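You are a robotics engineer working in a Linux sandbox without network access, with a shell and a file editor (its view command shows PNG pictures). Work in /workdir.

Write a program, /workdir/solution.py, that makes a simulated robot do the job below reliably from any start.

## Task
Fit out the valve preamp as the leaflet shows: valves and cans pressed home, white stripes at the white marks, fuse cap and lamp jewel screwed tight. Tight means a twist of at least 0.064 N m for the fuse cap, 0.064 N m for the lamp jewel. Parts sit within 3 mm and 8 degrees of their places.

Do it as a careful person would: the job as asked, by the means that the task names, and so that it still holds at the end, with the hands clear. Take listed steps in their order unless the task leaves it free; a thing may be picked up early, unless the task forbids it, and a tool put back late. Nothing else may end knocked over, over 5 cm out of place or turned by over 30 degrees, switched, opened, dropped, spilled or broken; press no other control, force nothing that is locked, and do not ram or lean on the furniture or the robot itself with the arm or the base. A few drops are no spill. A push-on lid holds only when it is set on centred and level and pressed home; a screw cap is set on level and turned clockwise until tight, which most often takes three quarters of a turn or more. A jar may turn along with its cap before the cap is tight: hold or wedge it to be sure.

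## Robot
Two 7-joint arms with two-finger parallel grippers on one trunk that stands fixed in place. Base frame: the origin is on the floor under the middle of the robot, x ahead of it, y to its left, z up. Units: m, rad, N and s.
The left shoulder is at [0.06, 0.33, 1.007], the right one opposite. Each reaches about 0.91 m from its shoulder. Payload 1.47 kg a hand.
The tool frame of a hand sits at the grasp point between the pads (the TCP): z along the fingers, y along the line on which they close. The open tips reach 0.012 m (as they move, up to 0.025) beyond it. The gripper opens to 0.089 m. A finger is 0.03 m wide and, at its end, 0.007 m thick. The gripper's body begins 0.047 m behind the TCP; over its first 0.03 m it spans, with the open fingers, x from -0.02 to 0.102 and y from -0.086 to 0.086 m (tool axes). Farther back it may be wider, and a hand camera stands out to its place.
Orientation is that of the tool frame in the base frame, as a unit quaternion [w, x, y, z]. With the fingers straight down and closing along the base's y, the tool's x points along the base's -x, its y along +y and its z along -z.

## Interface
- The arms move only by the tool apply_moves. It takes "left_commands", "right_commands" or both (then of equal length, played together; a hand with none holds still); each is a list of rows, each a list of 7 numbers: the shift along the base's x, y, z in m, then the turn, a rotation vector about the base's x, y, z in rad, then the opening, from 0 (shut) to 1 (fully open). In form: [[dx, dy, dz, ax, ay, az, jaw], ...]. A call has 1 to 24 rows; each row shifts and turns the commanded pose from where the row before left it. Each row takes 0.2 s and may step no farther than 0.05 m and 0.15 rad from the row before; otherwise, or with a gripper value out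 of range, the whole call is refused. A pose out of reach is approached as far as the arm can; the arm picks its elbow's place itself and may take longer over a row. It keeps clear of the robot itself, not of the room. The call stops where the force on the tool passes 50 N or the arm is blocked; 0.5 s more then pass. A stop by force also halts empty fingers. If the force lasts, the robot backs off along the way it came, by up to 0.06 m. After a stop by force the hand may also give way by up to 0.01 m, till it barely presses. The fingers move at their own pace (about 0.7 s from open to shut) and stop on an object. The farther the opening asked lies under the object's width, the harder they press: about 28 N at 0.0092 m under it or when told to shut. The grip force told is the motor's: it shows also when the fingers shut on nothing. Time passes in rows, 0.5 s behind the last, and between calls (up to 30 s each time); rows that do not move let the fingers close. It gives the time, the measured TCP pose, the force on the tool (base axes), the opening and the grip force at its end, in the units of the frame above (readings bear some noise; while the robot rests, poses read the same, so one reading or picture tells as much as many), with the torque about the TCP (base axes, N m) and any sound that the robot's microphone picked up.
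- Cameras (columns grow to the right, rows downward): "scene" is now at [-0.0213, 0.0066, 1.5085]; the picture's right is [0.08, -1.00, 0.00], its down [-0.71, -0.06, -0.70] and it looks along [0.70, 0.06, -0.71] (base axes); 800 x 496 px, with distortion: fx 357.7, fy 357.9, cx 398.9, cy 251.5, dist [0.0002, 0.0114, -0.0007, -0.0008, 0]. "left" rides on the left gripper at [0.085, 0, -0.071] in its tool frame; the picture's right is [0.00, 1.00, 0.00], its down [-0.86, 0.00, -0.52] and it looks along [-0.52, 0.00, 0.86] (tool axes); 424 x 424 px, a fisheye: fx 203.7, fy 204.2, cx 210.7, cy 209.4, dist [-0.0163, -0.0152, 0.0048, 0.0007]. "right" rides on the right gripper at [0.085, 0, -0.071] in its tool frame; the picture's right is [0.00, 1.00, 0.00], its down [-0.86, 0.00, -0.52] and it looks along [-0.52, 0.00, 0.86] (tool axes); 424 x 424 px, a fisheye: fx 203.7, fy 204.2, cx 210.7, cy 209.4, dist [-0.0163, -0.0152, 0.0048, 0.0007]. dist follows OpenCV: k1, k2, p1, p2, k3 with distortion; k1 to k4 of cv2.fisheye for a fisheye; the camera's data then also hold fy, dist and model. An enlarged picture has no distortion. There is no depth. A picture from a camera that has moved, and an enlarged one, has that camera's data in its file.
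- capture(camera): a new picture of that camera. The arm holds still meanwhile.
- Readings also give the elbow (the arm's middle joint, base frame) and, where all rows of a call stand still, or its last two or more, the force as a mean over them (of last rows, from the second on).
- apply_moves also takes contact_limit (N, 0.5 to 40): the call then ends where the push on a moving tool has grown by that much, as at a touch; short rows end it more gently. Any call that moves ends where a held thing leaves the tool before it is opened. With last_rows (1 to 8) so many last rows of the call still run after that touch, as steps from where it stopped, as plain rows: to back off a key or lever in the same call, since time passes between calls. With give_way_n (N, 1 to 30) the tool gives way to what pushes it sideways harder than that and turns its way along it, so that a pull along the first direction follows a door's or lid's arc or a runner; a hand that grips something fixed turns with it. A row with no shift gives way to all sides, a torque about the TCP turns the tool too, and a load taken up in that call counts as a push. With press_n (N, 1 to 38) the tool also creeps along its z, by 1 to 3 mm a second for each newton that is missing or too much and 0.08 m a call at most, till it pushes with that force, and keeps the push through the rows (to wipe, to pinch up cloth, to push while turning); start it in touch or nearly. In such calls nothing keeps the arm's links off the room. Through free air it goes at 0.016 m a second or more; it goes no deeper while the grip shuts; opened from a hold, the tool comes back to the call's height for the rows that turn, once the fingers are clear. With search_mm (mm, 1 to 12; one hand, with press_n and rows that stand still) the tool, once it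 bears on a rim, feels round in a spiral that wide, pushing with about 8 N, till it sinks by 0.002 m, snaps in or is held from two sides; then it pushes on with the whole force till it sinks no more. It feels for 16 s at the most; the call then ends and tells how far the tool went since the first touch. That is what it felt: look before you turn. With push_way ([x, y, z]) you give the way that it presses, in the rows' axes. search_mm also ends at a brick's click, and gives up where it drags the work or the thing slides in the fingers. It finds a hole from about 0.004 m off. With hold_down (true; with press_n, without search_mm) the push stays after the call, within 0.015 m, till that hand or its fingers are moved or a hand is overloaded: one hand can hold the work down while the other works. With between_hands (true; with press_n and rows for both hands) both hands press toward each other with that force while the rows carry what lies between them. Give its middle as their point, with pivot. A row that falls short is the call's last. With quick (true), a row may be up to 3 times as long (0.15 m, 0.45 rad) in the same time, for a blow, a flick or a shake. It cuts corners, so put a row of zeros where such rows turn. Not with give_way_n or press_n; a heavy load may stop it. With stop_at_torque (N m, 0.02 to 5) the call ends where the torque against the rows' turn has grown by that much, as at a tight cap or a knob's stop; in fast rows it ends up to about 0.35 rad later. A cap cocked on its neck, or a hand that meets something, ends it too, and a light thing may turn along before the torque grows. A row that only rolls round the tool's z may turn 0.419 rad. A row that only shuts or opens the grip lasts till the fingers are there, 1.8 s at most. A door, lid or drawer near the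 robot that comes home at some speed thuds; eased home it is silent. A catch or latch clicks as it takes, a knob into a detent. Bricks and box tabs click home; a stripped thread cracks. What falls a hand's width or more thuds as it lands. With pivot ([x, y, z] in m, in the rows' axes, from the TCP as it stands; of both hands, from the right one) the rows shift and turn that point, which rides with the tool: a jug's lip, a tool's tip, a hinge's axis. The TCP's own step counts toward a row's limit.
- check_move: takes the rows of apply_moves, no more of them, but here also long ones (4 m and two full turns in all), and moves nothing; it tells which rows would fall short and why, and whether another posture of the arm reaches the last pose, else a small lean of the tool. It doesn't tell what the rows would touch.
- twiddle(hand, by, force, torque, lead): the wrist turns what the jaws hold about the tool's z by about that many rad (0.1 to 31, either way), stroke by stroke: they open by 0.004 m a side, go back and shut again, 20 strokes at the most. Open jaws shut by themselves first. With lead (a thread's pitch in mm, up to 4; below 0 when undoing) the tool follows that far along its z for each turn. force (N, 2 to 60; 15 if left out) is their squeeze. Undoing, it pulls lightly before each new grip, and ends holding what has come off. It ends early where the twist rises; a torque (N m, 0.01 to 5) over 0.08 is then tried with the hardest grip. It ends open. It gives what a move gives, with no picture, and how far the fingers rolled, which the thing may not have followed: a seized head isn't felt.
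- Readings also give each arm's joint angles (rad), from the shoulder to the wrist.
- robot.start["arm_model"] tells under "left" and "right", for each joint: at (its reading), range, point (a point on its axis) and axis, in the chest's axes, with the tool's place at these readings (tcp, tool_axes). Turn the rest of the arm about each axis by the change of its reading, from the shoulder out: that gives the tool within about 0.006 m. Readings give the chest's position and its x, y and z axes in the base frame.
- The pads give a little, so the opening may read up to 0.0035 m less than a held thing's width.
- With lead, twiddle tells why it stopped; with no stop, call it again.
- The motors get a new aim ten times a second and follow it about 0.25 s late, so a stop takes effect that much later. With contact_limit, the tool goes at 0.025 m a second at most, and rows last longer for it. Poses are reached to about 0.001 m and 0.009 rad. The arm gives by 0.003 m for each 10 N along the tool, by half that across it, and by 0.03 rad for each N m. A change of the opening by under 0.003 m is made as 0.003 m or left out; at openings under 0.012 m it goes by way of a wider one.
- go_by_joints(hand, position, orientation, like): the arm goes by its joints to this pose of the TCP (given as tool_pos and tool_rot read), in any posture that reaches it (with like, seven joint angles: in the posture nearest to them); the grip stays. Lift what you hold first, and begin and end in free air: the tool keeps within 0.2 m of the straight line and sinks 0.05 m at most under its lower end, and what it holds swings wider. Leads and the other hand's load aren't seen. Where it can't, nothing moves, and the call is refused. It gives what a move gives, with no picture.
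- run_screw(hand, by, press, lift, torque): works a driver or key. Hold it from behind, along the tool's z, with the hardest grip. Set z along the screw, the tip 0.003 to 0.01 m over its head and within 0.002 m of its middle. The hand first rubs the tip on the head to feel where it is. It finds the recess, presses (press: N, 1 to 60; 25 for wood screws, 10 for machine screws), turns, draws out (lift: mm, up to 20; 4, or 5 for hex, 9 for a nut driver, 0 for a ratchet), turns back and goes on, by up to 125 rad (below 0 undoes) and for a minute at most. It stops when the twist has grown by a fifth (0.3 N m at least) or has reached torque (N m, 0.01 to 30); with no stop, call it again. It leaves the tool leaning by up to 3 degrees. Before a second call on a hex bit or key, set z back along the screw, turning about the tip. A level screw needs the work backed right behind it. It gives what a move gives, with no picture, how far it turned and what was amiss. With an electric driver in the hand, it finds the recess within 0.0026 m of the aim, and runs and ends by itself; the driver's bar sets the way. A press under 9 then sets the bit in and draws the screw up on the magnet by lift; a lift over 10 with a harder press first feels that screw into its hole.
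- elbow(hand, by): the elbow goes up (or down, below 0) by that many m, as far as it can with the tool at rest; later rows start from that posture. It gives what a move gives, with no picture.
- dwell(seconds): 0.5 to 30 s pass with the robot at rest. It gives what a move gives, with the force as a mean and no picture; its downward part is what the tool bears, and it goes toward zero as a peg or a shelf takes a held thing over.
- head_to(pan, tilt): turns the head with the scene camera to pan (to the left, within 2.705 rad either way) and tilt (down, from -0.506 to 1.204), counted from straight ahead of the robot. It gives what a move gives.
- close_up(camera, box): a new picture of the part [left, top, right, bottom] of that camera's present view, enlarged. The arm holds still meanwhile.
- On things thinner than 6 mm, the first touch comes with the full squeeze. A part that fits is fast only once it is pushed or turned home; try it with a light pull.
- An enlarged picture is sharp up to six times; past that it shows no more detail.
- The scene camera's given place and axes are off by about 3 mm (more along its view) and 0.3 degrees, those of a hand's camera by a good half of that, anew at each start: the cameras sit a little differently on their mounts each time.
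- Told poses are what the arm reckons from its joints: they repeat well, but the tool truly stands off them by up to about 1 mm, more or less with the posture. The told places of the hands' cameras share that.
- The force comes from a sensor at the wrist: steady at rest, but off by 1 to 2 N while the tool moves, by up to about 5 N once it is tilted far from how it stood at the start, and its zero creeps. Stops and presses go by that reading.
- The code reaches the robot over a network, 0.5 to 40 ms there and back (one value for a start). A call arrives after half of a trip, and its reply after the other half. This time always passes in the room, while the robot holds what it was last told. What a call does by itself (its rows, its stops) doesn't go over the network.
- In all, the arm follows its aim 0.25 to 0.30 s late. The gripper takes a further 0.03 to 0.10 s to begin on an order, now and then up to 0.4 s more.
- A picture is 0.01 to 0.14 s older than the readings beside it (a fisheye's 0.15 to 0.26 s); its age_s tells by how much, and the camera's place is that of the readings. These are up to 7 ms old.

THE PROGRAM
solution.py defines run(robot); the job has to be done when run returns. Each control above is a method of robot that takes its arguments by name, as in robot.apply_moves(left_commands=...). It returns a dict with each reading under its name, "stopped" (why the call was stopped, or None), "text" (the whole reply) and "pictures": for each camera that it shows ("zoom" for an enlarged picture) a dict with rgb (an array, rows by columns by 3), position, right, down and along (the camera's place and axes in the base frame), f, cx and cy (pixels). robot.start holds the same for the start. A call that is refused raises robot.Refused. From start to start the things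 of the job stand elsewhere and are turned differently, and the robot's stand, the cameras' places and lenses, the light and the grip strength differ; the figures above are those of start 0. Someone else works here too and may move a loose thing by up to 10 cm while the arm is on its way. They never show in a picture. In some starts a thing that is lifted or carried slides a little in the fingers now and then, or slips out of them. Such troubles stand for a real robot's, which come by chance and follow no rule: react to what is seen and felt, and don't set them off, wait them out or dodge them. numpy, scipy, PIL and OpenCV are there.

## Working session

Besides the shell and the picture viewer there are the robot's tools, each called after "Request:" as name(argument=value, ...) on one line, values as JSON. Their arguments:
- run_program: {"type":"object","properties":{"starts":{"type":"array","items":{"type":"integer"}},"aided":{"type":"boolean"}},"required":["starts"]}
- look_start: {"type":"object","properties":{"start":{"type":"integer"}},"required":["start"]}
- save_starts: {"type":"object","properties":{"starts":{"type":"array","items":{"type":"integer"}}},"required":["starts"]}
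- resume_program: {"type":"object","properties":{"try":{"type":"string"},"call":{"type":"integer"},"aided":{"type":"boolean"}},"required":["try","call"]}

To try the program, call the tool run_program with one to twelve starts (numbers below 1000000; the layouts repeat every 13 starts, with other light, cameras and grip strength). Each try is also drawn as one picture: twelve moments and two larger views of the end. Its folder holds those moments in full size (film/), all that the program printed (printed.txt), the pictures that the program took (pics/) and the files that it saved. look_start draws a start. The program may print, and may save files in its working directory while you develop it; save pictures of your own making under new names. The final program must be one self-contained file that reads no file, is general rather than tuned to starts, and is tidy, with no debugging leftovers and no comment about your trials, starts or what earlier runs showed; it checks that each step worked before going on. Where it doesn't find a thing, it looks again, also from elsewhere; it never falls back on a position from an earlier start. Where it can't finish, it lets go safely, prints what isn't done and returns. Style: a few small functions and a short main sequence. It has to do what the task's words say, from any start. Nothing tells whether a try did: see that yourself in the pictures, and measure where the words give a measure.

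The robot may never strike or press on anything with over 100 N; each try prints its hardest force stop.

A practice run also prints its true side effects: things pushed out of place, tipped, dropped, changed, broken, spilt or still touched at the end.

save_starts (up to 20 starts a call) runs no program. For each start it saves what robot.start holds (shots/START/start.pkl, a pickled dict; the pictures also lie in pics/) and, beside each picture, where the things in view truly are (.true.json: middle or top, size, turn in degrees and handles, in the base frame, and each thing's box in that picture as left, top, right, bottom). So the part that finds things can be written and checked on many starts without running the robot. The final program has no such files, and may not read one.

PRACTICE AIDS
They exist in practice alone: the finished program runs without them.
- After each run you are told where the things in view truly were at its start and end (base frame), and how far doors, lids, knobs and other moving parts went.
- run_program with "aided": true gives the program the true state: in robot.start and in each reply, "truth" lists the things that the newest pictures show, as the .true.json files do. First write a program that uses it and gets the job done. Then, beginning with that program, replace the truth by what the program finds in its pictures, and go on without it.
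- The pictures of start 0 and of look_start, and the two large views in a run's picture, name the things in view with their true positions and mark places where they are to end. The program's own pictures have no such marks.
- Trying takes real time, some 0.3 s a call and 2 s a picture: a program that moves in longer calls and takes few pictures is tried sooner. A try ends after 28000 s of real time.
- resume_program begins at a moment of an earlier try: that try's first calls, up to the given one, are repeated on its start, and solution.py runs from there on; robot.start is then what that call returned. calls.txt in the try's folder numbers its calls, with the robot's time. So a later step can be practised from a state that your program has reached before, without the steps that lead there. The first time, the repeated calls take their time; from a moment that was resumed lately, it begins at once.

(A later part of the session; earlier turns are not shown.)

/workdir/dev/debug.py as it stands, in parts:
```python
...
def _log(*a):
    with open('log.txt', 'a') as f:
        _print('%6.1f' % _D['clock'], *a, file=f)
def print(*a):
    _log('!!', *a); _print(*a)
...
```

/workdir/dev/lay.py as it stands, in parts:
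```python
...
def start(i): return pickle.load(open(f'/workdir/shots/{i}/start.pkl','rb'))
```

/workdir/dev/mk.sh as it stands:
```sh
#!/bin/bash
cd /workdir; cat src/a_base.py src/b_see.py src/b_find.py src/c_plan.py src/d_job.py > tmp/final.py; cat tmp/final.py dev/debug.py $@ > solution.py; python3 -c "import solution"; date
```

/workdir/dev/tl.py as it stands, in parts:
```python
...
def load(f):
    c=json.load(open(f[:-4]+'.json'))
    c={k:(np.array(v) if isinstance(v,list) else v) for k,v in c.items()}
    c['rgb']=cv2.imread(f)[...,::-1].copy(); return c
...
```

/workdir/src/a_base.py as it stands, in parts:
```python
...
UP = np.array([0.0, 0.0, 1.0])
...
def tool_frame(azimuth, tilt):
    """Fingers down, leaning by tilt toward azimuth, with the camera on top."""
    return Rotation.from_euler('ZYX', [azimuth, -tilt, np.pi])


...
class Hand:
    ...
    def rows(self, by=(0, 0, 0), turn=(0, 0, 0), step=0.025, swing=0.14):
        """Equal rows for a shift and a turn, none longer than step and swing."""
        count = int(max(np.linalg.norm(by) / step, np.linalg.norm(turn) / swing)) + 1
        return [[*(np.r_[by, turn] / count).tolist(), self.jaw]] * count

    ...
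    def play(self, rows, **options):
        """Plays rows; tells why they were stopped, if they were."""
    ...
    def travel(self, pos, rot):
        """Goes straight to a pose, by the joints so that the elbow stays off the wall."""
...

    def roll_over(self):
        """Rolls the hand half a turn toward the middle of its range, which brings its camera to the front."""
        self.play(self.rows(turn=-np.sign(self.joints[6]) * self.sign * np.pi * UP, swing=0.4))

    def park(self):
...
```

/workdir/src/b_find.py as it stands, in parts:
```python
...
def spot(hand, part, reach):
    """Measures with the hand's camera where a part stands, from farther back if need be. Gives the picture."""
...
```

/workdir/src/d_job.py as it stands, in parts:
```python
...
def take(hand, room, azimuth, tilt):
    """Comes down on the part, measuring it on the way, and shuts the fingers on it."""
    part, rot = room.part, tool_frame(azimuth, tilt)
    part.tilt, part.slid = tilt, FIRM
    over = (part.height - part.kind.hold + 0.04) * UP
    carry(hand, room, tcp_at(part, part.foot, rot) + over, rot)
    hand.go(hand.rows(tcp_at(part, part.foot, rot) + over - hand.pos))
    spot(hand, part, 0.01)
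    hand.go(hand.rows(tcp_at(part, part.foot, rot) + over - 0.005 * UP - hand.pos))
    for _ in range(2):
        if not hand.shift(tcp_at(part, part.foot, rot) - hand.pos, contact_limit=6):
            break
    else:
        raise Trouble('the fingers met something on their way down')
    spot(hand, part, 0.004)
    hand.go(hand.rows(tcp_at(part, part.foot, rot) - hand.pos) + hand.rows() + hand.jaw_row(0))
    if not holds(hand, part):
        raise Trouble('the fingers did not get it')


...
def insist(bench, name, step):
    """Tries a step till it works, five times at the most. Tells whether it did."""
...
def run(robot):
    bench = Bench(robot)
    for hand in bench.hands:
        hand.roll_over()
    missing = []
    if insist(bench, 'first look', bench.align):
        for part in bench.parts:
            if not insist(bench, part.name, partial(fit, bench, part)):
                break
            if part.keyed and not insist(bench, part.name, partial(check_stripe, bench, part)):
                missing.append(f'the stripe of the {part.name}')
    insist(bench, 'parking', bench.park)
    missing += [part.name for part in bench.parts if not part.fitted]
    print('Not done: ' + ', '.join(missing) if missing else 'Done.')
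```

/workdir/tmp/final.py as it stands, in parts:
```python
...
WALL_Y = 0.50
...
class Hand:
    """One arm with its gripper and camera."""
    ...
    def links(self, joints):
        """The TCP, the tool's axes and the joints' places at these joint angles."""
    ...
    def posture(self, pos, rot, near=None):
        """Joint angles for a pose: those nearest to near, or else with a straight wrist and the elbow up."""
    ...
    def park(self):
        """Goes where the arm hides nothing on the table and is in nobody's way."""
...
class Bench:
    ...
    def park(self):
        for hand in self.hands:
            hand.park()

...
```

```bash
cd /workdir && python3 - <<'E'
import pickle,glob,re,numpy as np
np.set_printoptions(precision=2,suppress=True,linewidth=200)
for f in sorted(glob.glob('shots/*/start.pkl'),key=lambda f:int(f.split('/')[1])):
    s=pickle.load(open(f,'rb'))
    print(f.split('/')[1],np.array(s['left_joint angles']),np.array(s['left_elbow']),np.array(s['left_tool_pos']),'|',np.array(s['right_joint angles']),np.array(s['right_tool_pos']))
print(np.array(s['arm_model']['left']['range']).T)
E
```

```text
0 [ 0.34 -0.5  -0.09  2.16 -0.04  1.48 -2.88] [-0.03  0.37  1.29] [0.38 0.26 1.09] | [ 0.83 -0.29 -0.17  2.   -0.05  1.43 -2.47] [ 0.38 -0.1   1.08]
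1 [ 0.39 -0.37 -0.18  2.21 -0.07  1.29 -2.91] [0.01 0.36 1.3 ] [0.43 0.27 1.03] | [-0.88 -0.28  0.26  2.03  0.07  1.38  2.5 ] [ 0.39 -0.55  1.07]
2 [ 0.35 -0.48 -0.09  2.08 -0.04  1.53 -2.87] [-0.02  0.37  1.29] [0.39 0.26 1.11] | [ 1.01 -0.39 -0.34  2.   -0.13  1.52 -2.44] [ 0.37 -0.13  1.11]
3 [ 0.35 -0.48 -0.1   2.08 -0.05  1.54 -2.88] [-0.02  0.37  1.29] [0.38 0.26 1.11] | [ 0.96 -0.35 -0.3   2.05 -0.1   1.43 -2.45] [ 0.37 -0.12  1.08]
4 [ 0.46 -0.41 -0.14  2.21 -0.06  1.34 -2.79] [0.   0.37 1.3 ] [0.4  0.23 1.05] | [ 0.65 -0.2   0.02  1.92  0.01  1.42 -2.47] [ 0.39 -0.07  1.08]
5 [ 0.62 -0.34 -0.23  2.17 -0.08  1.31 -2.72] [0.03 0.37 1.3 ] [0.42 0.2  1.04] | [ 0.64 -0.2   0.02  1.83  0.01  1.51 -2.47] [ 0.39 -0.07  1.12]
6 [ 0.39 -0.45 -0.1   2.15 -0.04  1.44 -2.84] [-0.01  0.37  1.29] [0.4  0.24 1.08] | [ 0.81 -0.26 -0.14  1.96 -0.04  1.44 -2.46] [ 0.38 -0.09  1.09]
7 [-0.79 -0.74  0.64  2.17  0.41  1.6   2.86] [-0.04  0.19  1.25] [0.37 0.27 1.09] | [ 0.53 -0.1  -0.01  1.98 -0.    1.26 -2.62] [ 0.45 -0.11  1.03]
8 [ 0.45 -0.33 -0.08  2.16 -0.03  1.31 -2.76] [0.02 0.35 1.3 ] [0.42 0.2  1.04] | [ 1.04 -0.43 -0.37  2.08 -0.15  1.47 -2.43] [ 0.37 -0.14  1.09]
9 [ 0.44 -0.43 -0.13  2.12 -0.06  1.45 -2.81] [-0.01  0.37  1.29] [0.4  0.24 1.08] | [ 0.48 -0.02  0.09  1.85  0.    1.31 -2.57] [ 0.46 -0.07  1.04]
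10 [ 0.59 -0.37 -0.21  2.08 -0.08  1.42 -2.74] [0.02 0.37 1.3 ] [0.41 0.21 1.08] | [ 0.45 -0.09  0.07  1.89  0.01  1.33 -2.62] [ 0.45 -0.1   1.05]
11 [ 0.38 -0.44 -0.09  2.07 -0.04  1.51 -2.84] [-0.01  0.36  1.29] [0.4  0.24 1.1 ] | [ 0.81 -0.26 -0.14  1.97 -0.04  1.42 -2.46] [ 0.38 -0.09  1.08]
12 [ 0.67 -0.34 -0.26  2.08 -0.09  1.39 -2.7 ] [0.03 0.37 1.3 ] [0.42 0.2  1.07] | [ 1.49 -0.4  -0.87  1.97 -0.3   1.44 -2.44] [ 0.43 -0.16  1.07]
13 [ 0.51 -0.39 -0.16  2.09 -0.06  1.44 -2.77] [0.01 0.37 1.3 ] [0.41 0.22 1.08] | [ 0.82 -0.26 -0.14  1.93 -0.04  1.47 -2.46] [ 0.38 -0.09  1.1 ]
14 [ 0.51 -0.37 -0.15  2.08 -0.06  1.43 -2.77] [0.01 0.36 1.3 ] [0.41 0.21 1.08] | [ 0.53 -0.07  0.    1.99  0.    1.22 -2.6 ] [ 0.45 -0.1   1.01]
15 [-1.   -0.58  0.77  2.1   0.39  1.49  2.79] [0.02 0.2  1.27] [0.43 0.32 1.07] | [ 0.74 -0.23 -0.07  1.94 -0.02  1.43 -2.46] [ 0.38 -0.08  1.09]
16 [ 0.45 -0.43 -0.13  2.1  -0.06  1.47 -2.81] [-0.    0.37  1.29] [0.4  0.23 1.09] | [ 1.49 -0.41 -0.89  2.04 -0.32  1.38 -2.43] [ 0.43 -0.16  1.05]
17 [-1.84 -0.41  1.58  1.77  0.41  1.38  2.81] [0.14 0.23 1.28] [0.55 0.34 1.04] | [ 0.96 -0.19 -0.45  2.01 -0.09  1.3  -2.6 ] [ 0.44 -0.14  1.04]
18 [ 0.46 -0.39 -0.12  2.07 -0.05  1.46 -2.79] [0.01 0.36 1.3 ] [0.41 0.22 1.09] | [ 1.5  -0.37 -0.89  1.99 -0.29  1.4  -2.44] [ 0.44 -0.15  1.06]
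19 [ 1.19  1.09 -2.07  1.77  0.96  1.9   2.33] [0.19 0.12 1.16] [0.51 0.35 1.07] | [ 0.45 -0.05  0.1   1.97  0.01  1.22 -2.6 ] [ 0.45 -0.09  1.01]
20 [ 0.34 -0.47 -0.07  2.19 -0.04  1.43 -2.87] [-0.02  0.36  1.29] [0.39 0.25 1.07] | [ 0.83 -0.3  -0.17  2.04 -0.05  1.4  -2.47] [ 0.38 -0.1   1.07]
21 [ 0.4  -0.46 -0.12  2.1  -0.06  1.5  -2.84] [-0.01  0.37  1.29] [0.39 0.25 1.1 ] | [ 1.45 -0.39 -0.87  2.09 -0.31  1.32 -2.45] [ 0.43 -0.16  1.03]
22 [ 0.36 -0.56  0.06  2.13  0.03  1.57 -2.73] [-0.04  0.36  1.28] [0.34 0.2  1.11] | [ 0.46 -0.04  0.09  1.95  0.01  1.24 -2.59] [ 0.45 -0.09  1.02]
23 [ 0.46 -0.5   0.02  2.13  0.01  1.51 -2.66] [-0.02  0.37  1.29] [0.35 0.17 1.1 ] | [ 0.88 -0.33 -0.23  1.97 -0.07  1.5  -2.47] [ 0.37 -0.12  1.11]
24 [ 0.47 -0.41 -0.14  2.12 -0.06  1.44 -2.79] [0.   0.37 1.3 ] [0.4  0.23 1.08] | [ 0.46 -0.04  0.09  1.92  0.    1.26 -2.58] [ 0.46 -0.08  1.02]
25 [ 0.51 -0.29 -0.34  2.19 -0.1   1.23 -2.92] [0.04 0.36 1.3 ] [0.45 0.28 1.01] | [ 1.44 -0.41 -0.87  2.09 -0.32  1.33 -2.45] [ 0.43 -0.17  1.03]
26 [ 0.42 -0.43 -0.12  2.19 -0.05  1.39 -2.82] [-0.01  0.37  1.3 ] [0.4  0.23 1.06] | [ 1.51 -0.36 -0.9   1.99 -0.29  1.39 -2.44] [ 0.44 -0.15  1.06]
27 [-1.08 -0.55  0.78  1.96  0.38  1.58  2.77] [0.04 0.21 1.28] [0.44 0.33 1.11] | [-0.9  -0.28  0.27  2.    0.07  1.4   2.49] [ 0.39 -0.55  1.07]
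28 [ 0.39 -0.46 -0.1   2.24 -0.05  1.36 -2.84] [-0.01  0.37  1.29] [0.39 0.24 1.05] | [ 0.8  -0.27 -0.14  1.99 -0.04  1.42 -2.47] [ 0.38 -0.09  1.08]
29 [ 0.4  -0.46 -0.12  2.09 -0.05  1.5  -2.84] [-0.01  0.37  1.29] [0.39 0.25 1.1 ] | [ 1.01 -0.43 -0.35  2.04 -0.14  1.51 -2.44] [ 0.36 -0.14  1.1 ]
30 [ 0.58 -0.27 -0.39  2.17 -0.11  1.22 -2.9 ] [0.04 0.36 1.3 ] [0.46 0.27 1.01] | [ 0.66 -0.21  0.01  1.95  0.    1.4  -2.47] [ 0.39 -0.07  1.08]
31 [ 0.39 -0.44 -0.09  2.19 -0.04  1.39 -2.83] [-0.01  0.36  1.29] [0.4  0.24 1.06] | [ 1.05 -0.42 -0.38  2.09 -0.15  1.45 -2.42] [ 0.37 -0.13  1.08]
32 [ 0.33 -0.58  0.07  2.13  0.04  1.59 -2.76] [-0.05  0.36  1.28] [0.33 0.2  1.12] | [ 0.58 -0.11 -0.07  1.97 -0.01  1.29 -2.62] [ 0.45 -0.11  1.04]
117 [ 1.2   1.1  -1.98  1.85  1.    1.79  2.32] [0.2  0.11 1.16] [0.52 0.36 1.03] | [ 0.81 -0.28 -0.15  1.93 -0.04  1.5  -2.48] [ 0.38 -0.1   1.11]
[[-3.05 -2.02 -3.05 -0.05 -3.05 -1.66 -3.05]
 [ 3.05  2.06  3.05  3.16  3.05  3.11  3.05]]
```

```bash
cd /workdir && cp tmp/final.py tmp/fin.py && cat > dev/t_start.py <<'E'
import sys,pickle,glob; sys.path.insert(0,'/workdir/tmp')
import numpy as np, fin
from fin import *
np.set_printoptions(precision=2,suppress=True,linewidth=200)
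fin.camera_mount=lambda h:np.zeros(3)
class R: pass
class Sim(Hand):
    def set(self,j):
        tcp,axes,_=self.links(j); s=self.side
        self.reply={s+'_tool_pos':tcp,s+'_tool_rot':np.roll(Rotation.from_matrix(axes).as_quat(),1),s+'_joint angles':j}
    def swing(self,pos,rot,like):
        P=[self.links(j) for j in np.linspace(self.joints,like,15)]
        y=max(max(t[1]+.086,p[3:6,1].max()+.06) for t,a,p in P); z=min(t[2] for t,a,p in P)
        self.worst=max(self.worst,y); self.log.append(f'   {like} {pos} maxy {y:.3f} minz {z:.3f} step {abs(like-self.joints).max():.2f}'); self.set(like)
    def glide(self,pos,rot):
        self.log.append('   GLIDE'); self.set(self.posture(pos,rot,self.joints))
def sim(s,side,j=None):
    r=R(); r.start=s; h=Sim(r,side); h.log=[]; h.worst=-1
    j=h.joints.copy() if j is None else j.copy(); j[6]-=np.sign(j[6])*np.pi; h.set(j)
    (h.unfold if hasattr(h,'unfold') else h.park)(); h.park()
    return h
if __name__=='__main__':
  for n in sys.argv[1:]:
    s=pickle.load(open(f'/workdir/shots/{n}/start.pkl','rb'))
    h=sim(s,'left'); print(n,'%.3f'%h.worst,h.joints); print('\n'.join(h.log))
E
python3 dev/t_start.py 117 19 17 27 15 7 0
```

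```text
117 0.633 [ 0.1  -0.57  0.    2.09  0.    1.62  0.1 ]
   [ 0.74  1.3  -2.12  1.53  1.18  2.56 -0.9 ] [0.48 0.35 1.05] maxy 0.448 minz 1.026 step 0.77
   [ 0.63  1.29 -2.04  1.82  1.54  2.78 -0.74] [0.48 0.35 1.05] maxy 0.548 minz 1.046 step 0.36
   [ 0.85  0.76 -1.79  2.18  1.51  2.38 -0.79] [0.47 0.34 1.06] maxy 0.595 minz 1.053 step 0.53
   [-0.02 -0.04 -0.59  2.29  1.22  1.76 -0.64] [0.46 0.33 1.06] maxy 0.633 minz 1.012 step 1.20
   [ 0.1  -0.57  0.    2.09  0.    1.62  0.1 ] [0.36 0.3  1.13] maxy 0.599 minz 1.063 step 1.22
19 0.808 [ 0.1  -0.57  0.    2.09  0.    1.62  0.1 ]
   [ 0.75  1.21 -2.13  1.47  1.12  2.58 -0.85] [0.47 0.34 1.09] maxy 0.437 minz 1.072 step 0.68
   [-2.13 -0.75  1.15  2.17  1.46  2.33 -1.14] [0.46 0.34 1.09] maxy 0.808 minz 1.050 step 3.28
   [ 0.1  -0.57  0.    2.09  0.    1.62  0.1 ] [0.36 0.3  1.13] maxy 0.574 minz 1.089 step 2.23
17 0.429 [ 0.1  -0.57  0.    2.09  0.    1.62  0.1 ]
   [ 0.1  -0.57  0.    2.09  0.    1.62  0.1 ] [0.36 0.3  1.13] maxy 0.429 minz 1.036 step 1.94
27 0.417 [ 0.1  -0.57  0.    2.09  0.    1.62  0.1 ]
   [ 0.1  -0.57  0.    2.09  0.    1.62  0.1 ] [0.36 0.3  1.13] maxy 0.417 minz 1.106 step 1.18
15 0.406 [ 0.1  -0.57  0.    2.09  0.    1.62  0.1 ]
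   [ 0.1  -0.57  0.    2.09  0.    1.62  0.1 ] [0.36 0.3  1.13] maxy 0.406 minz 1.068 step 1.10
7 0.401 [ 0.1  -0.57  0.    2.09  0.    1.62  0.1 ]
   [ 0.1  -0.57  0.    2.09  0.    1.62  0.1 ] [0.36 0.3  1.13] maxy 0.401 minz 1.086 step 0.89
0 0.426 [ 0.1  -0.57  0.    2.09  0.    1.62  0.1 ]
   [ 0.1  -0.57  0.    2.09  0.    1.62  0.1 ] [0.36 0.3  1.13] maxy 0.426 minz 1.087 step 0.24
```

Request:
save_starts(starts=[200,201,202,203,204,205,206,207,208,209,210,211,212,213,214,215,216,217,218,219])

```text
shots/200: start.pkl, pics/000_scene.true.json, pics/000_right.true.json, pics/000_left.true.json
shots/201: start.pkl, pics/000_scene.true.json, pics/000_right.true.json, pics/000_left.true.json
shots/202: start.pkl, pics/000_scene.true.json, pics/000_right.true.json, pics/000_left.true.json
shots/203: start.pkl, pics/000_scene.true.json, pics/000_right.true.json, pics/000_left.true.json
shots/204: start.pkl, pics/000_scene.true.json, pics/000_right.true.json, pics/000_left.true.json
shots/205: start.pkl, pics/000_scene.true.json, pics/000_right.true.json, pics/000_left.true.json
shots/206: start.pkl, pics/000_scene.true.json, pics/000_right.true.json, pics/000_left.true.json
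shots/207: start.pkl, pics/000_scene.true.json, pics/000_right.true.json, pics/000_left.true.json
shots/208: start.pkl, pics/000_scene.true.json, pics/000_right.true.json, pics/000_left.true.json
shots/209: start.pkl, pics/000_scene.true.json, pics/000_right.true.json, pics/000_left.true.json
shots/210: start.pkl, pics/000_scene.true.json, pics/000_right.true.json, pics/000_left.true.json
shots/211: start.pkl, pics/000_scene.true.json, pics/000_right.true.json, pics/000_left.true.json
shots/212: start.pkl, pics/000_scene.true.json, pics/000_right.true.json, pics/000_left.true.json
shots/213: start.pkl, pics/000_scene.true.json, pics/000_right.true.json, pics/000_left.true.json
shots/214: start.pkl, pics/000_scene.true.json, pics/000_right.true.json, pics/000_left.true.json
shots/215: start.pkl, pics/000_scene.true.json, pics/000_right.true.json, pics/000_left.true.json
shots/216: start.pkl, pics/000_scene.true.json, pics/000_right.true.json, pics/000_left.true.json
shots/217: start.pkl, pics/000_scene.true.json, pics/000_right.true.json, pics/000_left.true.json
shots/218: start.pkl, pics/000_scene.true.json, pics/000_right.true.json, pics/000_left.true.json
shots/219: start.pkl, pics/000_scene.true.json, pics/000_right.true.json, pics/000_left.true.json
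```

Request:
save_starts(starts=[220,221,222,223,224,225,226,227,228,229,230,231,232,233,234,235,236,237,238,239])

```text
shots/220: start.pkl, pics/000_scene.true.json, pics/000_right.true.json, pics/000_left.true.json
shots/221: start.pkl, pics/000_scene.true.json, pics/000_right.true.json, pics/000_left.true.json
shots/222: start.pkl, pics/000_scene.true.json, pics/000_right.true.json, pics/000_left.true.json
shots/223: start.pkl, pics/000_scene.true.json, pics/000_right.true.json, pics/000_left.true.json
shots/224: start.pkl, pics/000_scene.true.json, pics/000_right.true.json, pics/000_left.true.json
shots/225: start.pkl, pics/000_scene.true.json, pics/000_right.true.json, pics/000_left.true.json
shots/226: start.pkl, pics/000_scene.true.json, pics/000_right.true.json, pics/000_left.true.json
shots/227: start.pkl, pics/000_scene.true.json, pics/000_right.true.json, pics/000_left.true.json
shots/228: start.pkl, pics/000_scene.true.json, pics/000_right.true.json, pics/000_left.true.json
shots/229: start.pkl, pics/000_scene.true.json, pics/000_right.true.json, pics/000_left.true.json
shots/230: start.pkl, pics/000_scene.true.json, pics/000_right.true.json, pics/000_left.true.json
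shots/231: start.pkl, pics/000_scene.true.json, pics/000_right.true.json, pics/000_left.true.json
shots/232: start.pkl, pics/000_scene.true.json, pics/000_right.true.json, pics/000_left.true.json
shots/233: start.pkl, pics/000_scene.true.json, pics/000_right.true.json, pics/000_left.true.json
shots/234: start.pkl, pics/000_scene.true.json, pics/000_right.true.json, pics/000_left.true.json
shots/235: start.pkl, pics/000_scene.true.json, pics/000_right.true.json, pics/000_left.true.json
shots/236: start.pkl, pics/000_scene.true.json, pics/000_right.true.json, pics/000_left.true.json
shots/237: start.pkl, pics/000_scene.true.json, pics/000_right.true.json, pics/000_left.true.json
shots/238: start.pkl, pics/000_scene.true.json, pics/000_right.true.json, pics/000_left.true.json
shots/239: start.pkl, pics/000_scene.true.json, pics/000_right.true.json, pics/000_left.true.json
```

Request:
save_starts(starts=[240,241,242,243,244,245,246,247,248,249,250,251,252,253,254,255,256,257,258,259])

```text
shots/240: start.pkl, pics/000_scene.true.json, pics/000_right.true.json, pics/000_left.true.json
shots/241: start.pkl, pics/000_scene.true.json, pics/000_right.true.json, pics/000_left.true.json
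shots/242: start.pkl, pics/000_scene.true.json, pics/000_right.true.json, pics/000_left.true.json
shots/243: start.pkl, pics/000_scene.true.json, pics/000_right.true.json, pics/000_left.true.json
shots/244: start.pkl, pics/000_scene.true.json, pics/000_right.true.json, pics/000_left.true.json
shots/245: start.pkl, pics/000_scene.true.json, pics/000_right.true.json, pics/000_left.true.json
shots/246: start.pkl, pics/000_scene.true.json, pics/000_right.true.json, pics/000_left.true.json
shots/247: start.pkl, pics/000_scene.true.json, pics/000_right.true.json, pics/000_left.true.json
shots/248: start.pkl, pics/000_scene.true.json, pics/000_right.true.json, pics/000_left.true.json
shots/249: start.pkl, pics/000_scene.true.json, pics/000_right.true.json, pics/000_left.true.json
shots/250: start.pkl, pics/000_scene.true.json, pics/000_right.true.json, pics/000_left.true.json
shots/251: start.pkl, pics/000_scene.true.json, pics/000_right.true.json, pics/000_left.true.json
shots/252: start.pkl, pics/000_scene.true.json, pics/000_right.true.json, pics/000_left.true.json
shots/253: start.pkl, pics/000_scene.true.json, pics/000_right.true.json, pics/000_left.true.json
shots/254: start.pkl, pics/000_scene.true.json, pics/000_right.true.json, pics/000_left.true.json
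shots/255: start.pkl, pics/000_scene.true.json, pics/000_right.true.json, pics/000_left.true.json
shots/256: start.pkl, pics/000_scene.true.json, pics/000_right.true.json, pics/000_left.true.json
shots/257: start.pkl, pics/000_scene.true.json, pics/000_right.true.json, pics/000_left.true.json
shots/258: start.pkl, pics/000_scene.true.json, pics/000_right.true.json, pics/000_left.true.json
shots/259: start.pkl, pics/000_scene.true.json, pics/000_right.true.json, pics/000_left.true.json
```

```bash
cd /workdir && cat > dev/t_start2.py <<'E'
import sys; sys.path.insert(0,'/workdir/dev')
from t_start import *
S={int(f.split('/')[-2]):pickle.load(open(f,'rb')) for f in glob.glob('/workdir/shots/*/start.pkl')}
for s in S.values(): s.pop('pictures')
pickle.dump(S,open('/workdir/tmp/starts.pkl','wb'))
for side in('left','right'):
  print(side)
  for n in sorted(S):
    s=S[n]; h=sim(s,side); j=np.array(s[side+'_joint angles'])
    if side=='left' and j[6]>0 or len(h.log)>1 or (side=='left' and h.worst>.44) or (side=='right' and j[1]>0): print(n,j,np.array(s[side+'_tool_pos']),np.array(s[side+'_elbow']),len(h.log),'%.3f'%h.worst)
print(len(S))
E
python3 dev/t_start2.py
```

```text
left
7 [-0.79 -0.74  0.64  2.17  0.41  1.6   2.86] [0.37 0.27 1.09] [-0.04  0.19  1.25] 1 0.401
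15 [-1.   -0.58  0.77  2.1   0.39  1.49  2.79] [0.43 0.32 1.07] [0.02 0.2  1.27] 1 0.406
17 [-1.84 -0.41  1.58  1.77  0.41  1.38  2.81] [0.55 0.34 1.04] [0.14 0.23 1.28] 1 0.429
19 [ 1.19  1.09 -2.07  1.77  0.96  1.9   2.33] [0.51 0.35 1.07] [0.19 0.12 1.16] 3 0.808
27 [-1.08 -0.55  0.78  1.96  0.38  1.58  2.77] [0.44 0.33 1.11] [0.04 0.21 1.28] 1 0.417
117 [ 1.2   1.1  -1.98  1.85  1.    1.79  2.32] [0.52 0.36 1.03] [0.2  0.11 1.16] 5 0.633
200 [-0.39 -0.1   0.29  1.87  0.03  1.36  3.04] [0.51 0.36 1.06] [0.09 0.32 1.3 ] 1 0.452
208 [ 1.17  1.11 -2.08  1.83  0.97  1.88  2.27] [0.5  0.37 1.06] [0.2  0.12 1.16] 2 0.688
215 [-1.44 -0.44  1.03  1.81  0.37  1.57  2.68] [0.48 0.38 1.11] [0.09 0.23 1.28] 1 0.470
222 [-0.98 -0.56  0.79  2.12  0.39  1.46  2.81] [0.43 0.31 1.06] [0.02 0.2  1.27] 1 0.401
223 [-0.9  -0.54  0.77  2.27  0.38  1.3   2.83] [0.43 0.32 1.01] [0.01 0.21 1.28] 1 0.404
228 [-1.04 -0.43  0.89  2.16  0.34  1.28  2.84] [0.46 0.33 1.01] [0.05 0.23 1.29] 1 0.418
230 [ 1.28  1.12 -2.01  1.87  0.99  1.81  2.38] [0.51 0.33 1.03] [0.18 0.1  1.15] 4 0.759
243 [-1.01 -0.53  0.92  2.19  0.43  1.32  2.86] [0.45 0.29 1.01] [0.03 0.2  1.27] 1 0.401
244 [-1.01 -0.45  0.82  1.98  0.32  1.49  2.87] [0.46 0.32 1.08] [0.04 0.23 1.29] 1 0.404
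247 [-1.2  -0.67  1.05  2.14  0.57  1.4   2.77] [0.46 0.28 1.01] [0.04 0.16 1.25] 1 0.401
254 [-1.12 -0.53  0.8   2.03  0.37  1.5   2.72] [0.44 0.35 1.08] [0.04 0.21 1.28] 1 0.441
right
94
```

```bash
cd /workdir && python3 - <<'E'
import sys; sys.path.insert(0,'/workdir/dev')
from t_start import *
S=pickle.load(open('/workdir/tmp/starts.pkl','rb'))
for wp,az,tl in (((.6,.25,1.08),0,0),((.6,.30,1.08),0,0),((.62,.2,1.08),-.2,0),((.65,.28,1.08),0,0),((.65,.28,1.05),0,0),((.65,.28,1.08),0,.3),((.7,.28,1.08),0,.3),((.7,.3,1.05),0,.3)):
  def unfold(self):
    if self.joints[1]>.3: self.travel(np.array(wp),tool_frame(az,tl))
  Sim.unfold=unfold
  print(wp,az,tl,[(n,len(h.log),round(h.worst,3)) for n in (19,117,208,230) for h in [sim(S[n],'left')]])
  print('\n'.join(sim(S[117],'left').log))
E
```

```text
(0.6, 0.25, 1.08) 0 0 [(19, 3, np.float64(0.442)), (117, 4, np.float64(0.448)), (208, 4, np.float64(0.459)), (230, 4, np.float64(0.415))]
   [ 1.06  0.74 -1.61  1.55  0.68  1.81 -0.48] [0.54 0.33 1.04] maxy 0.448 minz 1.020 step 0.37
   [ 0.66  0.41 -0.82  1.34  0.3   1.73 -0.09] [0.57 0.29 1.06] maxy 0.420 minz 1.022 step 0.79
   [ 0.15  0.25 -0.    1.41  0.    1.49  0.15] [0.6  0.25 1.08] maxy 0.378 minz 1.053 step 0.82
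   [ 0.1  -0.57  0.    2.09  0.    1.62  0.1 ] [0.36 0.3  1.13] maxy 0.401 minz 1.080 step 0.81
(0.6, 0.3, 1.08) 0 0 [(19, 3, np.float64(0.447)), (117, 4, np.float64(0.448)), (208, 4, np.float64(0.459)), (230, 4, np.float64(0.416))]
   [ 1.03  0.74 -1.6   1.54  0.68  1.81 -0.5 ] [0.54 0.35 1.04] maxy 0.448 minz 1.020 step 0.38
   [ 0.6   0.4  -0.82  1.35  0.3   1.73 -0.14] [0.57 0.32 1.06] maxy 0.433 minz 1.022 step 0.79
   [ 0.06  0.23 -0.    1.44  0.    1.48  0.06] [0.6  0.3  1.08] maxy 0.410 minz 1.053 step 0.81
   [ 0.1  -0.57  0.    2.09  0.    1.62  0.1 ] [0.36 0.3  1.13] maxy 0.401 minz 1.080 step 0.79
(0.62, 0.2, 1.08) -0.2 0 [(19, 3, np.float64(0.438)), (117, 4, np.float64(0.448)), (208, 3, np.float64(0.459)), (230, 4, np.float64(0.415))]
   [ 1.07  0.77 -1.61  1.52  0.7   1.82 -0.52] [0.54 0.32 1.04] maxy 0.448 minz 1.020 step 0.37
   [ 0.69  0.49 -0.82  1.24  0.33  1.76 -0.18] [0.58 0.26 1.06] maxy 0.407 minz 1.023 step 0.79
   [ 0.23  0.37 -0.    1.24  0.    1.53  0.03] [0.62 0.2  1.08] maxy 0.355 minz 1.052 step 0.82
   [ 0.1  -0.57  0.    2.09  0.    1.62  0.1 ] [0.36 0.3  1.13] maxy 0.401 minz 1.080 step 0.93
(0.65, 0.28, 1.08) 0 0 [(19, 3, np.float64(0.442)), (117, 4, np.float64(0.448)), (208, 4, np.float64(0.459)), (230, 4, np.float64(0.415))]
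   [ 1.    0.8  -1.6   1.48  0.71  1.83 -0.52] [0.55 0.34 1.04] maxy 0.448 minz 1.020 step 0.38
   [ 0.55  0.56 -0.81  1.14  0.36  1.8  -0.16] [0.6  0.31 1.06] maxy 0.427 minz 1.024 step 0.79
   [ 0.09  0.45 -0.    1.12  0.    1.57  0.08] [0.65 0.28 1.08] maxy 0.397 minz 1.051 step 0.81
   [ 0.1  -0.57  0.    2.09  0.    1.62  0.1 ] [0.36 0.3  1.13] maxy 0.401 minz 1.080 step 1.01
(0.65, 0.28, 1.05) 0 0 [(19, 3, np.float64(0.444)), (117, 4, np.float64(0.448)), (208, 4, np.float64(0.459)), (230, 4, np.float64(0.415))]
   [ 1.01  0.79 -1.59  1.51  0.71  1.81 -0.51] [0.55 0.34 1.03] maxy 0.448 minz 1.017 step 0.39
   [ 0.57  0.54 -0.81  1.22  0.35  1.73 -0.15] [0.6  0.31 1.04] maxy 0.427 minz 1.012 step 0.78
   [ 0.09  0.42 -0.    1.25  0.    1.47  0.08] [0.65 0.28 1.05] maxy 0.397 minz 1.028 step 0.81
   [ 0.1  -0.57  0.    2.09  0.    1.62  0.1 ] [0.36 0.3  1.13] maxy 0.401 minz 1.050 step 0.99
(0.65, 0.28, 1.08) 0 0.3 [(19, 3, np.float64(0.45)), (117, 4, np.float64(0.448)), (208, 3, np.float64(0.468)), (230, 4, np.float64(0.416))]
   [ 1.1   0.73 -1.62  1.59  0.69  1.71 -0.47] [0.55 0.34 1.04] maxy 0.448 minz 1.021 step 0.38
   [ 0.73  0.34 -0.87  1.47  0.27  1.48 -0.08] [0.6  0.31 1.06] maxy 0.429 minz 1.020 step 0.75
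   [ 0.18  0.15 -0.1   1.63 -0.01  1.06  0.09] [0.65 0.28 1.08] maxy 0.398 minz 1.051 step 0.77
   [ 0.1  -0.57  0.    2.09  0.    1.62  0.1 ] [0.36 0.3  1.13] maxy 0.401 minz 1.080 step 0.72
(0.7, 0.28, 1.08) 0 0.3 [(19, 3, np.float64(0.448)), (117, 4, np.float64(0.448)), (208, 3, np.float64(0.467)), (230, 4, np.float64(0.416))]
   [ 1.04  0.77 -1.61  1.52  0.71  1.73 -0.49] [0.56 0.34 1.04] maxy 0.448 minz 1.021 step 0.38
   [ 0.64  0.48 -0.85  1.29  0.33  1.54 -0.13] [0.63 0.31 1.06] maxy 0.428 minz 1.022 step 0.76
   [ 0.13  0.34 -0.06  1.38 -0.    1.13  0.08] [0.7  0.28 1.08] maxy 0.398 minz 1.049 step 0.78
   [ 0.1  -0.57  0.    2.09  0.    1.62  0.1 ] [0.36 0.3  1.13] maxy 0.401 minz 1.080 step 0.90
(0.7, 0.3, 1.05) 0 0.3 [(19, 3, np.float64(0.453)), (117, 4, np.float64(0.448)), (208, 4, np.float64(0.46)), (230, 4, np.float64(0.417))]
   [ 1.04  0.77 -1.6   1.55  0.71  1.71 -0.49] [0.56 0.35 1.03] maxy 0.448 minz 1.018 step 0.38
   [ 0.62  0.47 -0.83  1.36  0.32  1.48 -0.14] [0.63 0.32 1.04] maxy 0.435 minz 1.009 step 0.77
   [ 0.08  0.33 -0.04  1.48 -0.    1.04  0.05] [0.7  0.3  1.05] maxy 0.412 minz 1.026 step 0.79
   [ 0.1  -0.57  0.    2.09  0.    1.62  0.1 ] [0.36 0.3  1.13] maxy 0.401 minz 1.050 step 0.89
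```

```bash
cd /workdir && python3 - <<'E'
import glob
for f in glob.glob('src/*.py'):
    s=open(f).read(); o=s
    s=s.replace('''    def roll_over(self):
        """Rolls the hand half a turn toward the middle of its range, which brings its camera to the front."""
        self.play(self.rows(turn=-np.sign(self.joints[6]) * self.sign * np.pi * UP, swing=0.4))
''','''    def unfold(self):
        """Rolls the hand half a turn toward the middle of its range, which brings its camera to the front.

        An upper arm that leans forward raises its elbow while reaching out; drawing in first would swing the hand wide.
        """
        self.play(self.rows(turn=-np.sign(self.joints[6]) * self.sign * np.pi * UP, swing=0.4))
        if self.joints[1] > 0:
            self.travel(np.array([0.62, 0.25 * self.sign, 1.08]), tool_frame(0, 0))
''')
    s=s.replace("hand.roll_over()","insist(bench, 'unfolding', hand.unfold)")
    s=s.replace('''    spot(hand, part, 0.004)
''','''    if tilt:  # with the fingers straight down, the camera now sees the part at too flat an angle
        spot(hand, part, 0.004)
''')
    if s!=o: open(f,'w').write(s); print(f)
E
tail -22 src/d_job.py
```

```text
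src/d_job.py
src/a_base.py
            return True
        except (Trouble, bench.robot.Refused) as trouble:
            print(f'{name}: {trouble}')
            for hand in bench.hands:
                release(hand)
    return False


def run(robot):
    bench = Bench(robot)
    for hand in bench.hands:
        insist(bench, 'unfolding', hand.unfold)
    missing = []
    if insist(bench, 'first look', bench.align):
        for part in bench.parts:
            if not insist(bench, part.name, partial(fit, bench, part)):
                break
            if part.keyed and not insist(bench, part.name, partial(check_stripe, bench, part)):
                missing.append(f'the stripe of the {part.name}')
    insist(bench, 'parking', bench.park)
    missing += [part.name for part in bench.parts if not part.fitted]
    print('Not done: ' + ', '.join(missing) if missing else 'Done.')
```

```bash
cd /workdir && python3 - <<'E'
import glob
for f in glob.glob('src/*.py'):
    s=open(f).read(); o=s
    s=s.replace('''        """Rolls the hand half a turn toward the middle of its range, which brings its camera to the front.

        An upper arm that leans forward raises its elbow while reaching out; drawing in first would swing the hand wide.
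        """
        self.play(self.rows(turn=-np.sign(self.joints[6]) * self.sign * np.pi * UP, swing=0.4))
''','''        """Rolls the hand, clear of the wall, to the middle of its range, which brings its camera to the front.

        An upper arm that leans forward raises its elbow while reaching out; drawing in first would swing the hand wide.
        """
        off_wall = [0, min(WALL_Y - 0.18 - self.pos[1], 0), 0]
        self.go(self.rows(off_wall) + self.rows(turn=-self.sign * self.joints[6] * UP, swing=0.4))
''')
    if s!=o: open(f,'w').write(s); print(f)
E
cat > dev/only0.py <<'E'


_insist = insist
def insist(bench, name, step):
    if name == 'rectifier': return False
    return _insist(bench, name, step)
_swing = Hand.swing
def swing(self, pos, rot, like):
    P = [self.links(j) for j in np.linspace(self.joints, like, 15)]
    if self.side == 'left': _log('  swing', self.joints, 'maxy %.3f' % max(max(t[1] + .086, p[3:6, 1].max() + .06) for t, a, p in P), pos)
    _swing(self, pos, rot, like)
Hand.swing = swing
E
bash dev/mk.sh dev/only0.py; cp tmp/final.py tmp/fin.py; awk 'length>120' tmp/final.py
cat > dev/t_start3.py <<'E'
import sys; sys.path.insert(0,'/workdir/dev')
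from t_start import *
from scipy.optimize import least_squares
S=pickle.load(open('/workdir/tmp/starts.pkl','rb'))
def go(self,rows):
    R_=np.array(rows); j=self.joints.copy(); j[6]+=self.sign*R_[:,5].sum(); by=R_[:,:3].sum(0); self.set(j)
    if abs(by).max()>0:
        pos,rot=self.pos+by,self.rot
        self.set(least_squares(lambda q:np.r_[100*(self.links(q)[0]-pos),20*(self.links(q)[1]-rot.as_matrix()).ravel(),.2*(q-j)],j).x)
Sim.go=go
def sim2(s,side,j=None):
    r=R(); r.start=s; h=Sim(r,side); h.log=[]; h.worst=-1
    if j is not None: h.set(j)
    h.unfold(); h.park(); return h
W=[(round(h.worst,3),n,len(h.log),'GLIDE' in str(h.log)) for n in S for h in [sim2(S[n],'left')]]
print(sorted(W)[-6:], sum(w[3] for w in W))
print('right',max(len(sim2(S[n],'right').log) for n in S))
rng=np.random.default_rng(0); out=[]
for k in range(150):
    n=rng.choice([19,117,208,230,17,215,7,247,200,244]); s=S[n]; r=R(); r.start=s; h=Sim(r,'left')
    j0=h.joints+rng.normal(0,1,7)*[.4,.3,.4,0,.2,0,0]; pos=h.pos+rng.normal(0,.025,3); pos[1]=min(pos[1],.39); rot=h.rot
    j=least_squares(lambda q:np.r_[100*(h.links(q)[0]-pos),20*(h.links(q)[1]-rot.as_matrix()).ravel(),.2*(q-j0)],j0).x
    e=h.links(j)[2][3]
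    if e[1]>.37: continue
    h=sim2(s,'left',j); out.append((round(h.worst,3),int(n),j,pos,e,'GLIDE' in str(h.log)))
for o in sorted(out,key=lambda o:-o[0])[:12]: print(*o)
print(len(out))
E
python3 dev/t_start3.py
```

```text
src/a_base.py
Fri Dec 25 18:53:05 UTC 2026
[(np.float64(0.431), 232, 1, False), (np.float64(0.431), 233, 1, False), (np.float64(0.431), 256, 1, False), (np.float64(0.432), 240, 1, False), (np.float64(0.433), 213, 1, False), (np.float64(0.433), 234, 1, False)] 0
right 1
0.426 208 [ 1.02  1.18 -2.28  1.61  1.05  2.2   2.23] [0.48 0.35 1.14] [0.23 0.13 1.15] False
0.425 19 [ 0.96  1.24 -2.21  1.7   1.09  2.11  2.15] [0.5  0.39 1.09] [0.25 0.14 1.13] False
0.423 19 [ 1.28  1.26 -2.33  1.9   0.94  2.12  2.21] [0.43 0.32 1.1 ] [0.17 0.08 1.13] False
0.418 19 [ 1.02  1.09 -2.12  1.58  1.02  2.05  2.31] [0.52 0.37 1.12] [0.23 0.14 1.17] False
0.416 19 [ 1.13  1.15 -2.11  1.77  1.01  1.96  2.27] [0.5  0.36 1.07] [0.21 0.12 1.15] False
0.415 230 [ 1.14  1.23 -2.12  1.71  1.1   2.02  2.36] [0.52 0.32 1.07] [0.21 0.11 1.13] False
0.415 19 [ 1.07  1.   -2.08  1.63  0.91  1.96  2.29] [0.51 0.39 1.11] [0.21 0.15 1.19] False
0.413 19 [ 1.31  1.03 -2.14  1.8   0.87  1.91  2.37] [0.48 0.34 1.09] [0.16 0.11 1.18] False
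0.413 19 [ 1.29  1.06 -2.13  1.85  0.9   1.89  2.32] [0.48 0.35 1.08] [0.17 0.11 1.17] False
0.413 19 [ 1.08  1.05 -2.02  1.63  0.98  1.93  2.35] [0.53 0.36 1.09] [0.22 0.14 1.17] False
0.412 19 [ 1.23  1.1  -2.06  1.77  0.98  1.9   2.39] [0.51 0.33 1.07] [0.19 0.11 1.16] False
0.412 230 [ 1.13  1.19 -2.11  1.67  1.08  2.02  2.39] [0.53 0.31 1.08] [0.21 0.11 1.14] False
150
```

Request:
run_program(starts=[117], aided=true)

```text
start 117: the program ran to its end; ended at 20 s after 11 calls; force stops 0; side effects: none; picture: runs/048_start117/film.png
truly, at the start (base frame, m): valve preamp middle [0.772, 0.012, 0.797], turned -93.0 degrees; output valve middle [0.744, 0.297, 0.799], turned -62.0 degrees; rectifier valve middle [0.712, 0.233, 0.789], turned -167.0 degrees; small valve middle [0.653, 0.263, 0.782], turned -117.0 degrees; small valve middle [0.685, 0.327, 0.782], turned -117.0 degrees; small valve middle [0.632, 0.354, 0.782], turned -117.0 degrees; shield can middle [0.641, -0.139, 0.772], turned -56.0 degrees; shield can middle [0.754, -0.201, 0.772], turned -79.0 degrees; shield can middle [0.636, 0.003, 0.772], turned -104.0 degrees; fuse cap middle [0.644, -0.082, 0.753], turned -116.0 degrees; lamp jewel middle [0.591, -0.059, 0.752], turned -52.0 degrees; door lever middle [0.339, 0.522, 1.021], turned to -0.0 degrees (shut 0.0, open 40.0); valve holder middle [0.673, 0.293, 0.75], turned -117.0 degrees; tall block middle [0.57, -0.282, 0.78], turned -93.0 degrees
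truly, at the end (base frame, m): valve preamp middle [0.772, 0.012, 0.797], turned -93.0 degrees; fuse middle [0.599, 0.29, 0.761], turned -117.0 degrees; output valve middle [0.744, 0.297, 0.799], turned -62.0 degrees; rectifier valve middle [0.712, 0.233, 0.789], turned -167.0 degrees; small valve middle [0.653, 0.263, 0.782], turned -117.0 degrees; small valve middle [0.685, 0.327, 0.782], turned -117.0 degrees; small valve middle [0.632, 0.354, 0.782], turned -117.0 degrees; shield can middle [0.641, -0.139, 0.772], turned -56.0 degrees; shield can middle [0.754, -0.201, 0.772], turned -79.0 degrees; shield can middle [0.636, 0.003, 0.772], turned -104.0 degrees; fuse cap middle [0.644, -0.082, 0.753], turned -116.0 degrees; lamp jewel middle [0.591, -0.059, 0.752], turned -52.0 degrees; door lever middle [0.339, 0.522, 1.021], turned to -0.0 degrees (shut 0.0, open 40.0); door middle [0.05, 0.522, 0.999], turned to 0.0 degrees (shut 0.0, open 100.0); tall block middle [0.57, -0.282, 0.78], turned -93.0 degrees; short block middle [0.563, -0.356, 0.755], turned -86.0 degrees
truly, parts that move: door lever turns from 0 (shut) to 40 (open) degrees: -0 at the start, -0 to -0 on the way, -0 at the end; door turns from 0 (shut) to 100 (open) degrees: 0 at the start, 0 to 0 on the way, 0 at the end
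Not done: rectifier, output valve, valve V3, valve V2, valve V1, red can, yellow can, blue can, fuse, lamp jewel, fuse cap
```

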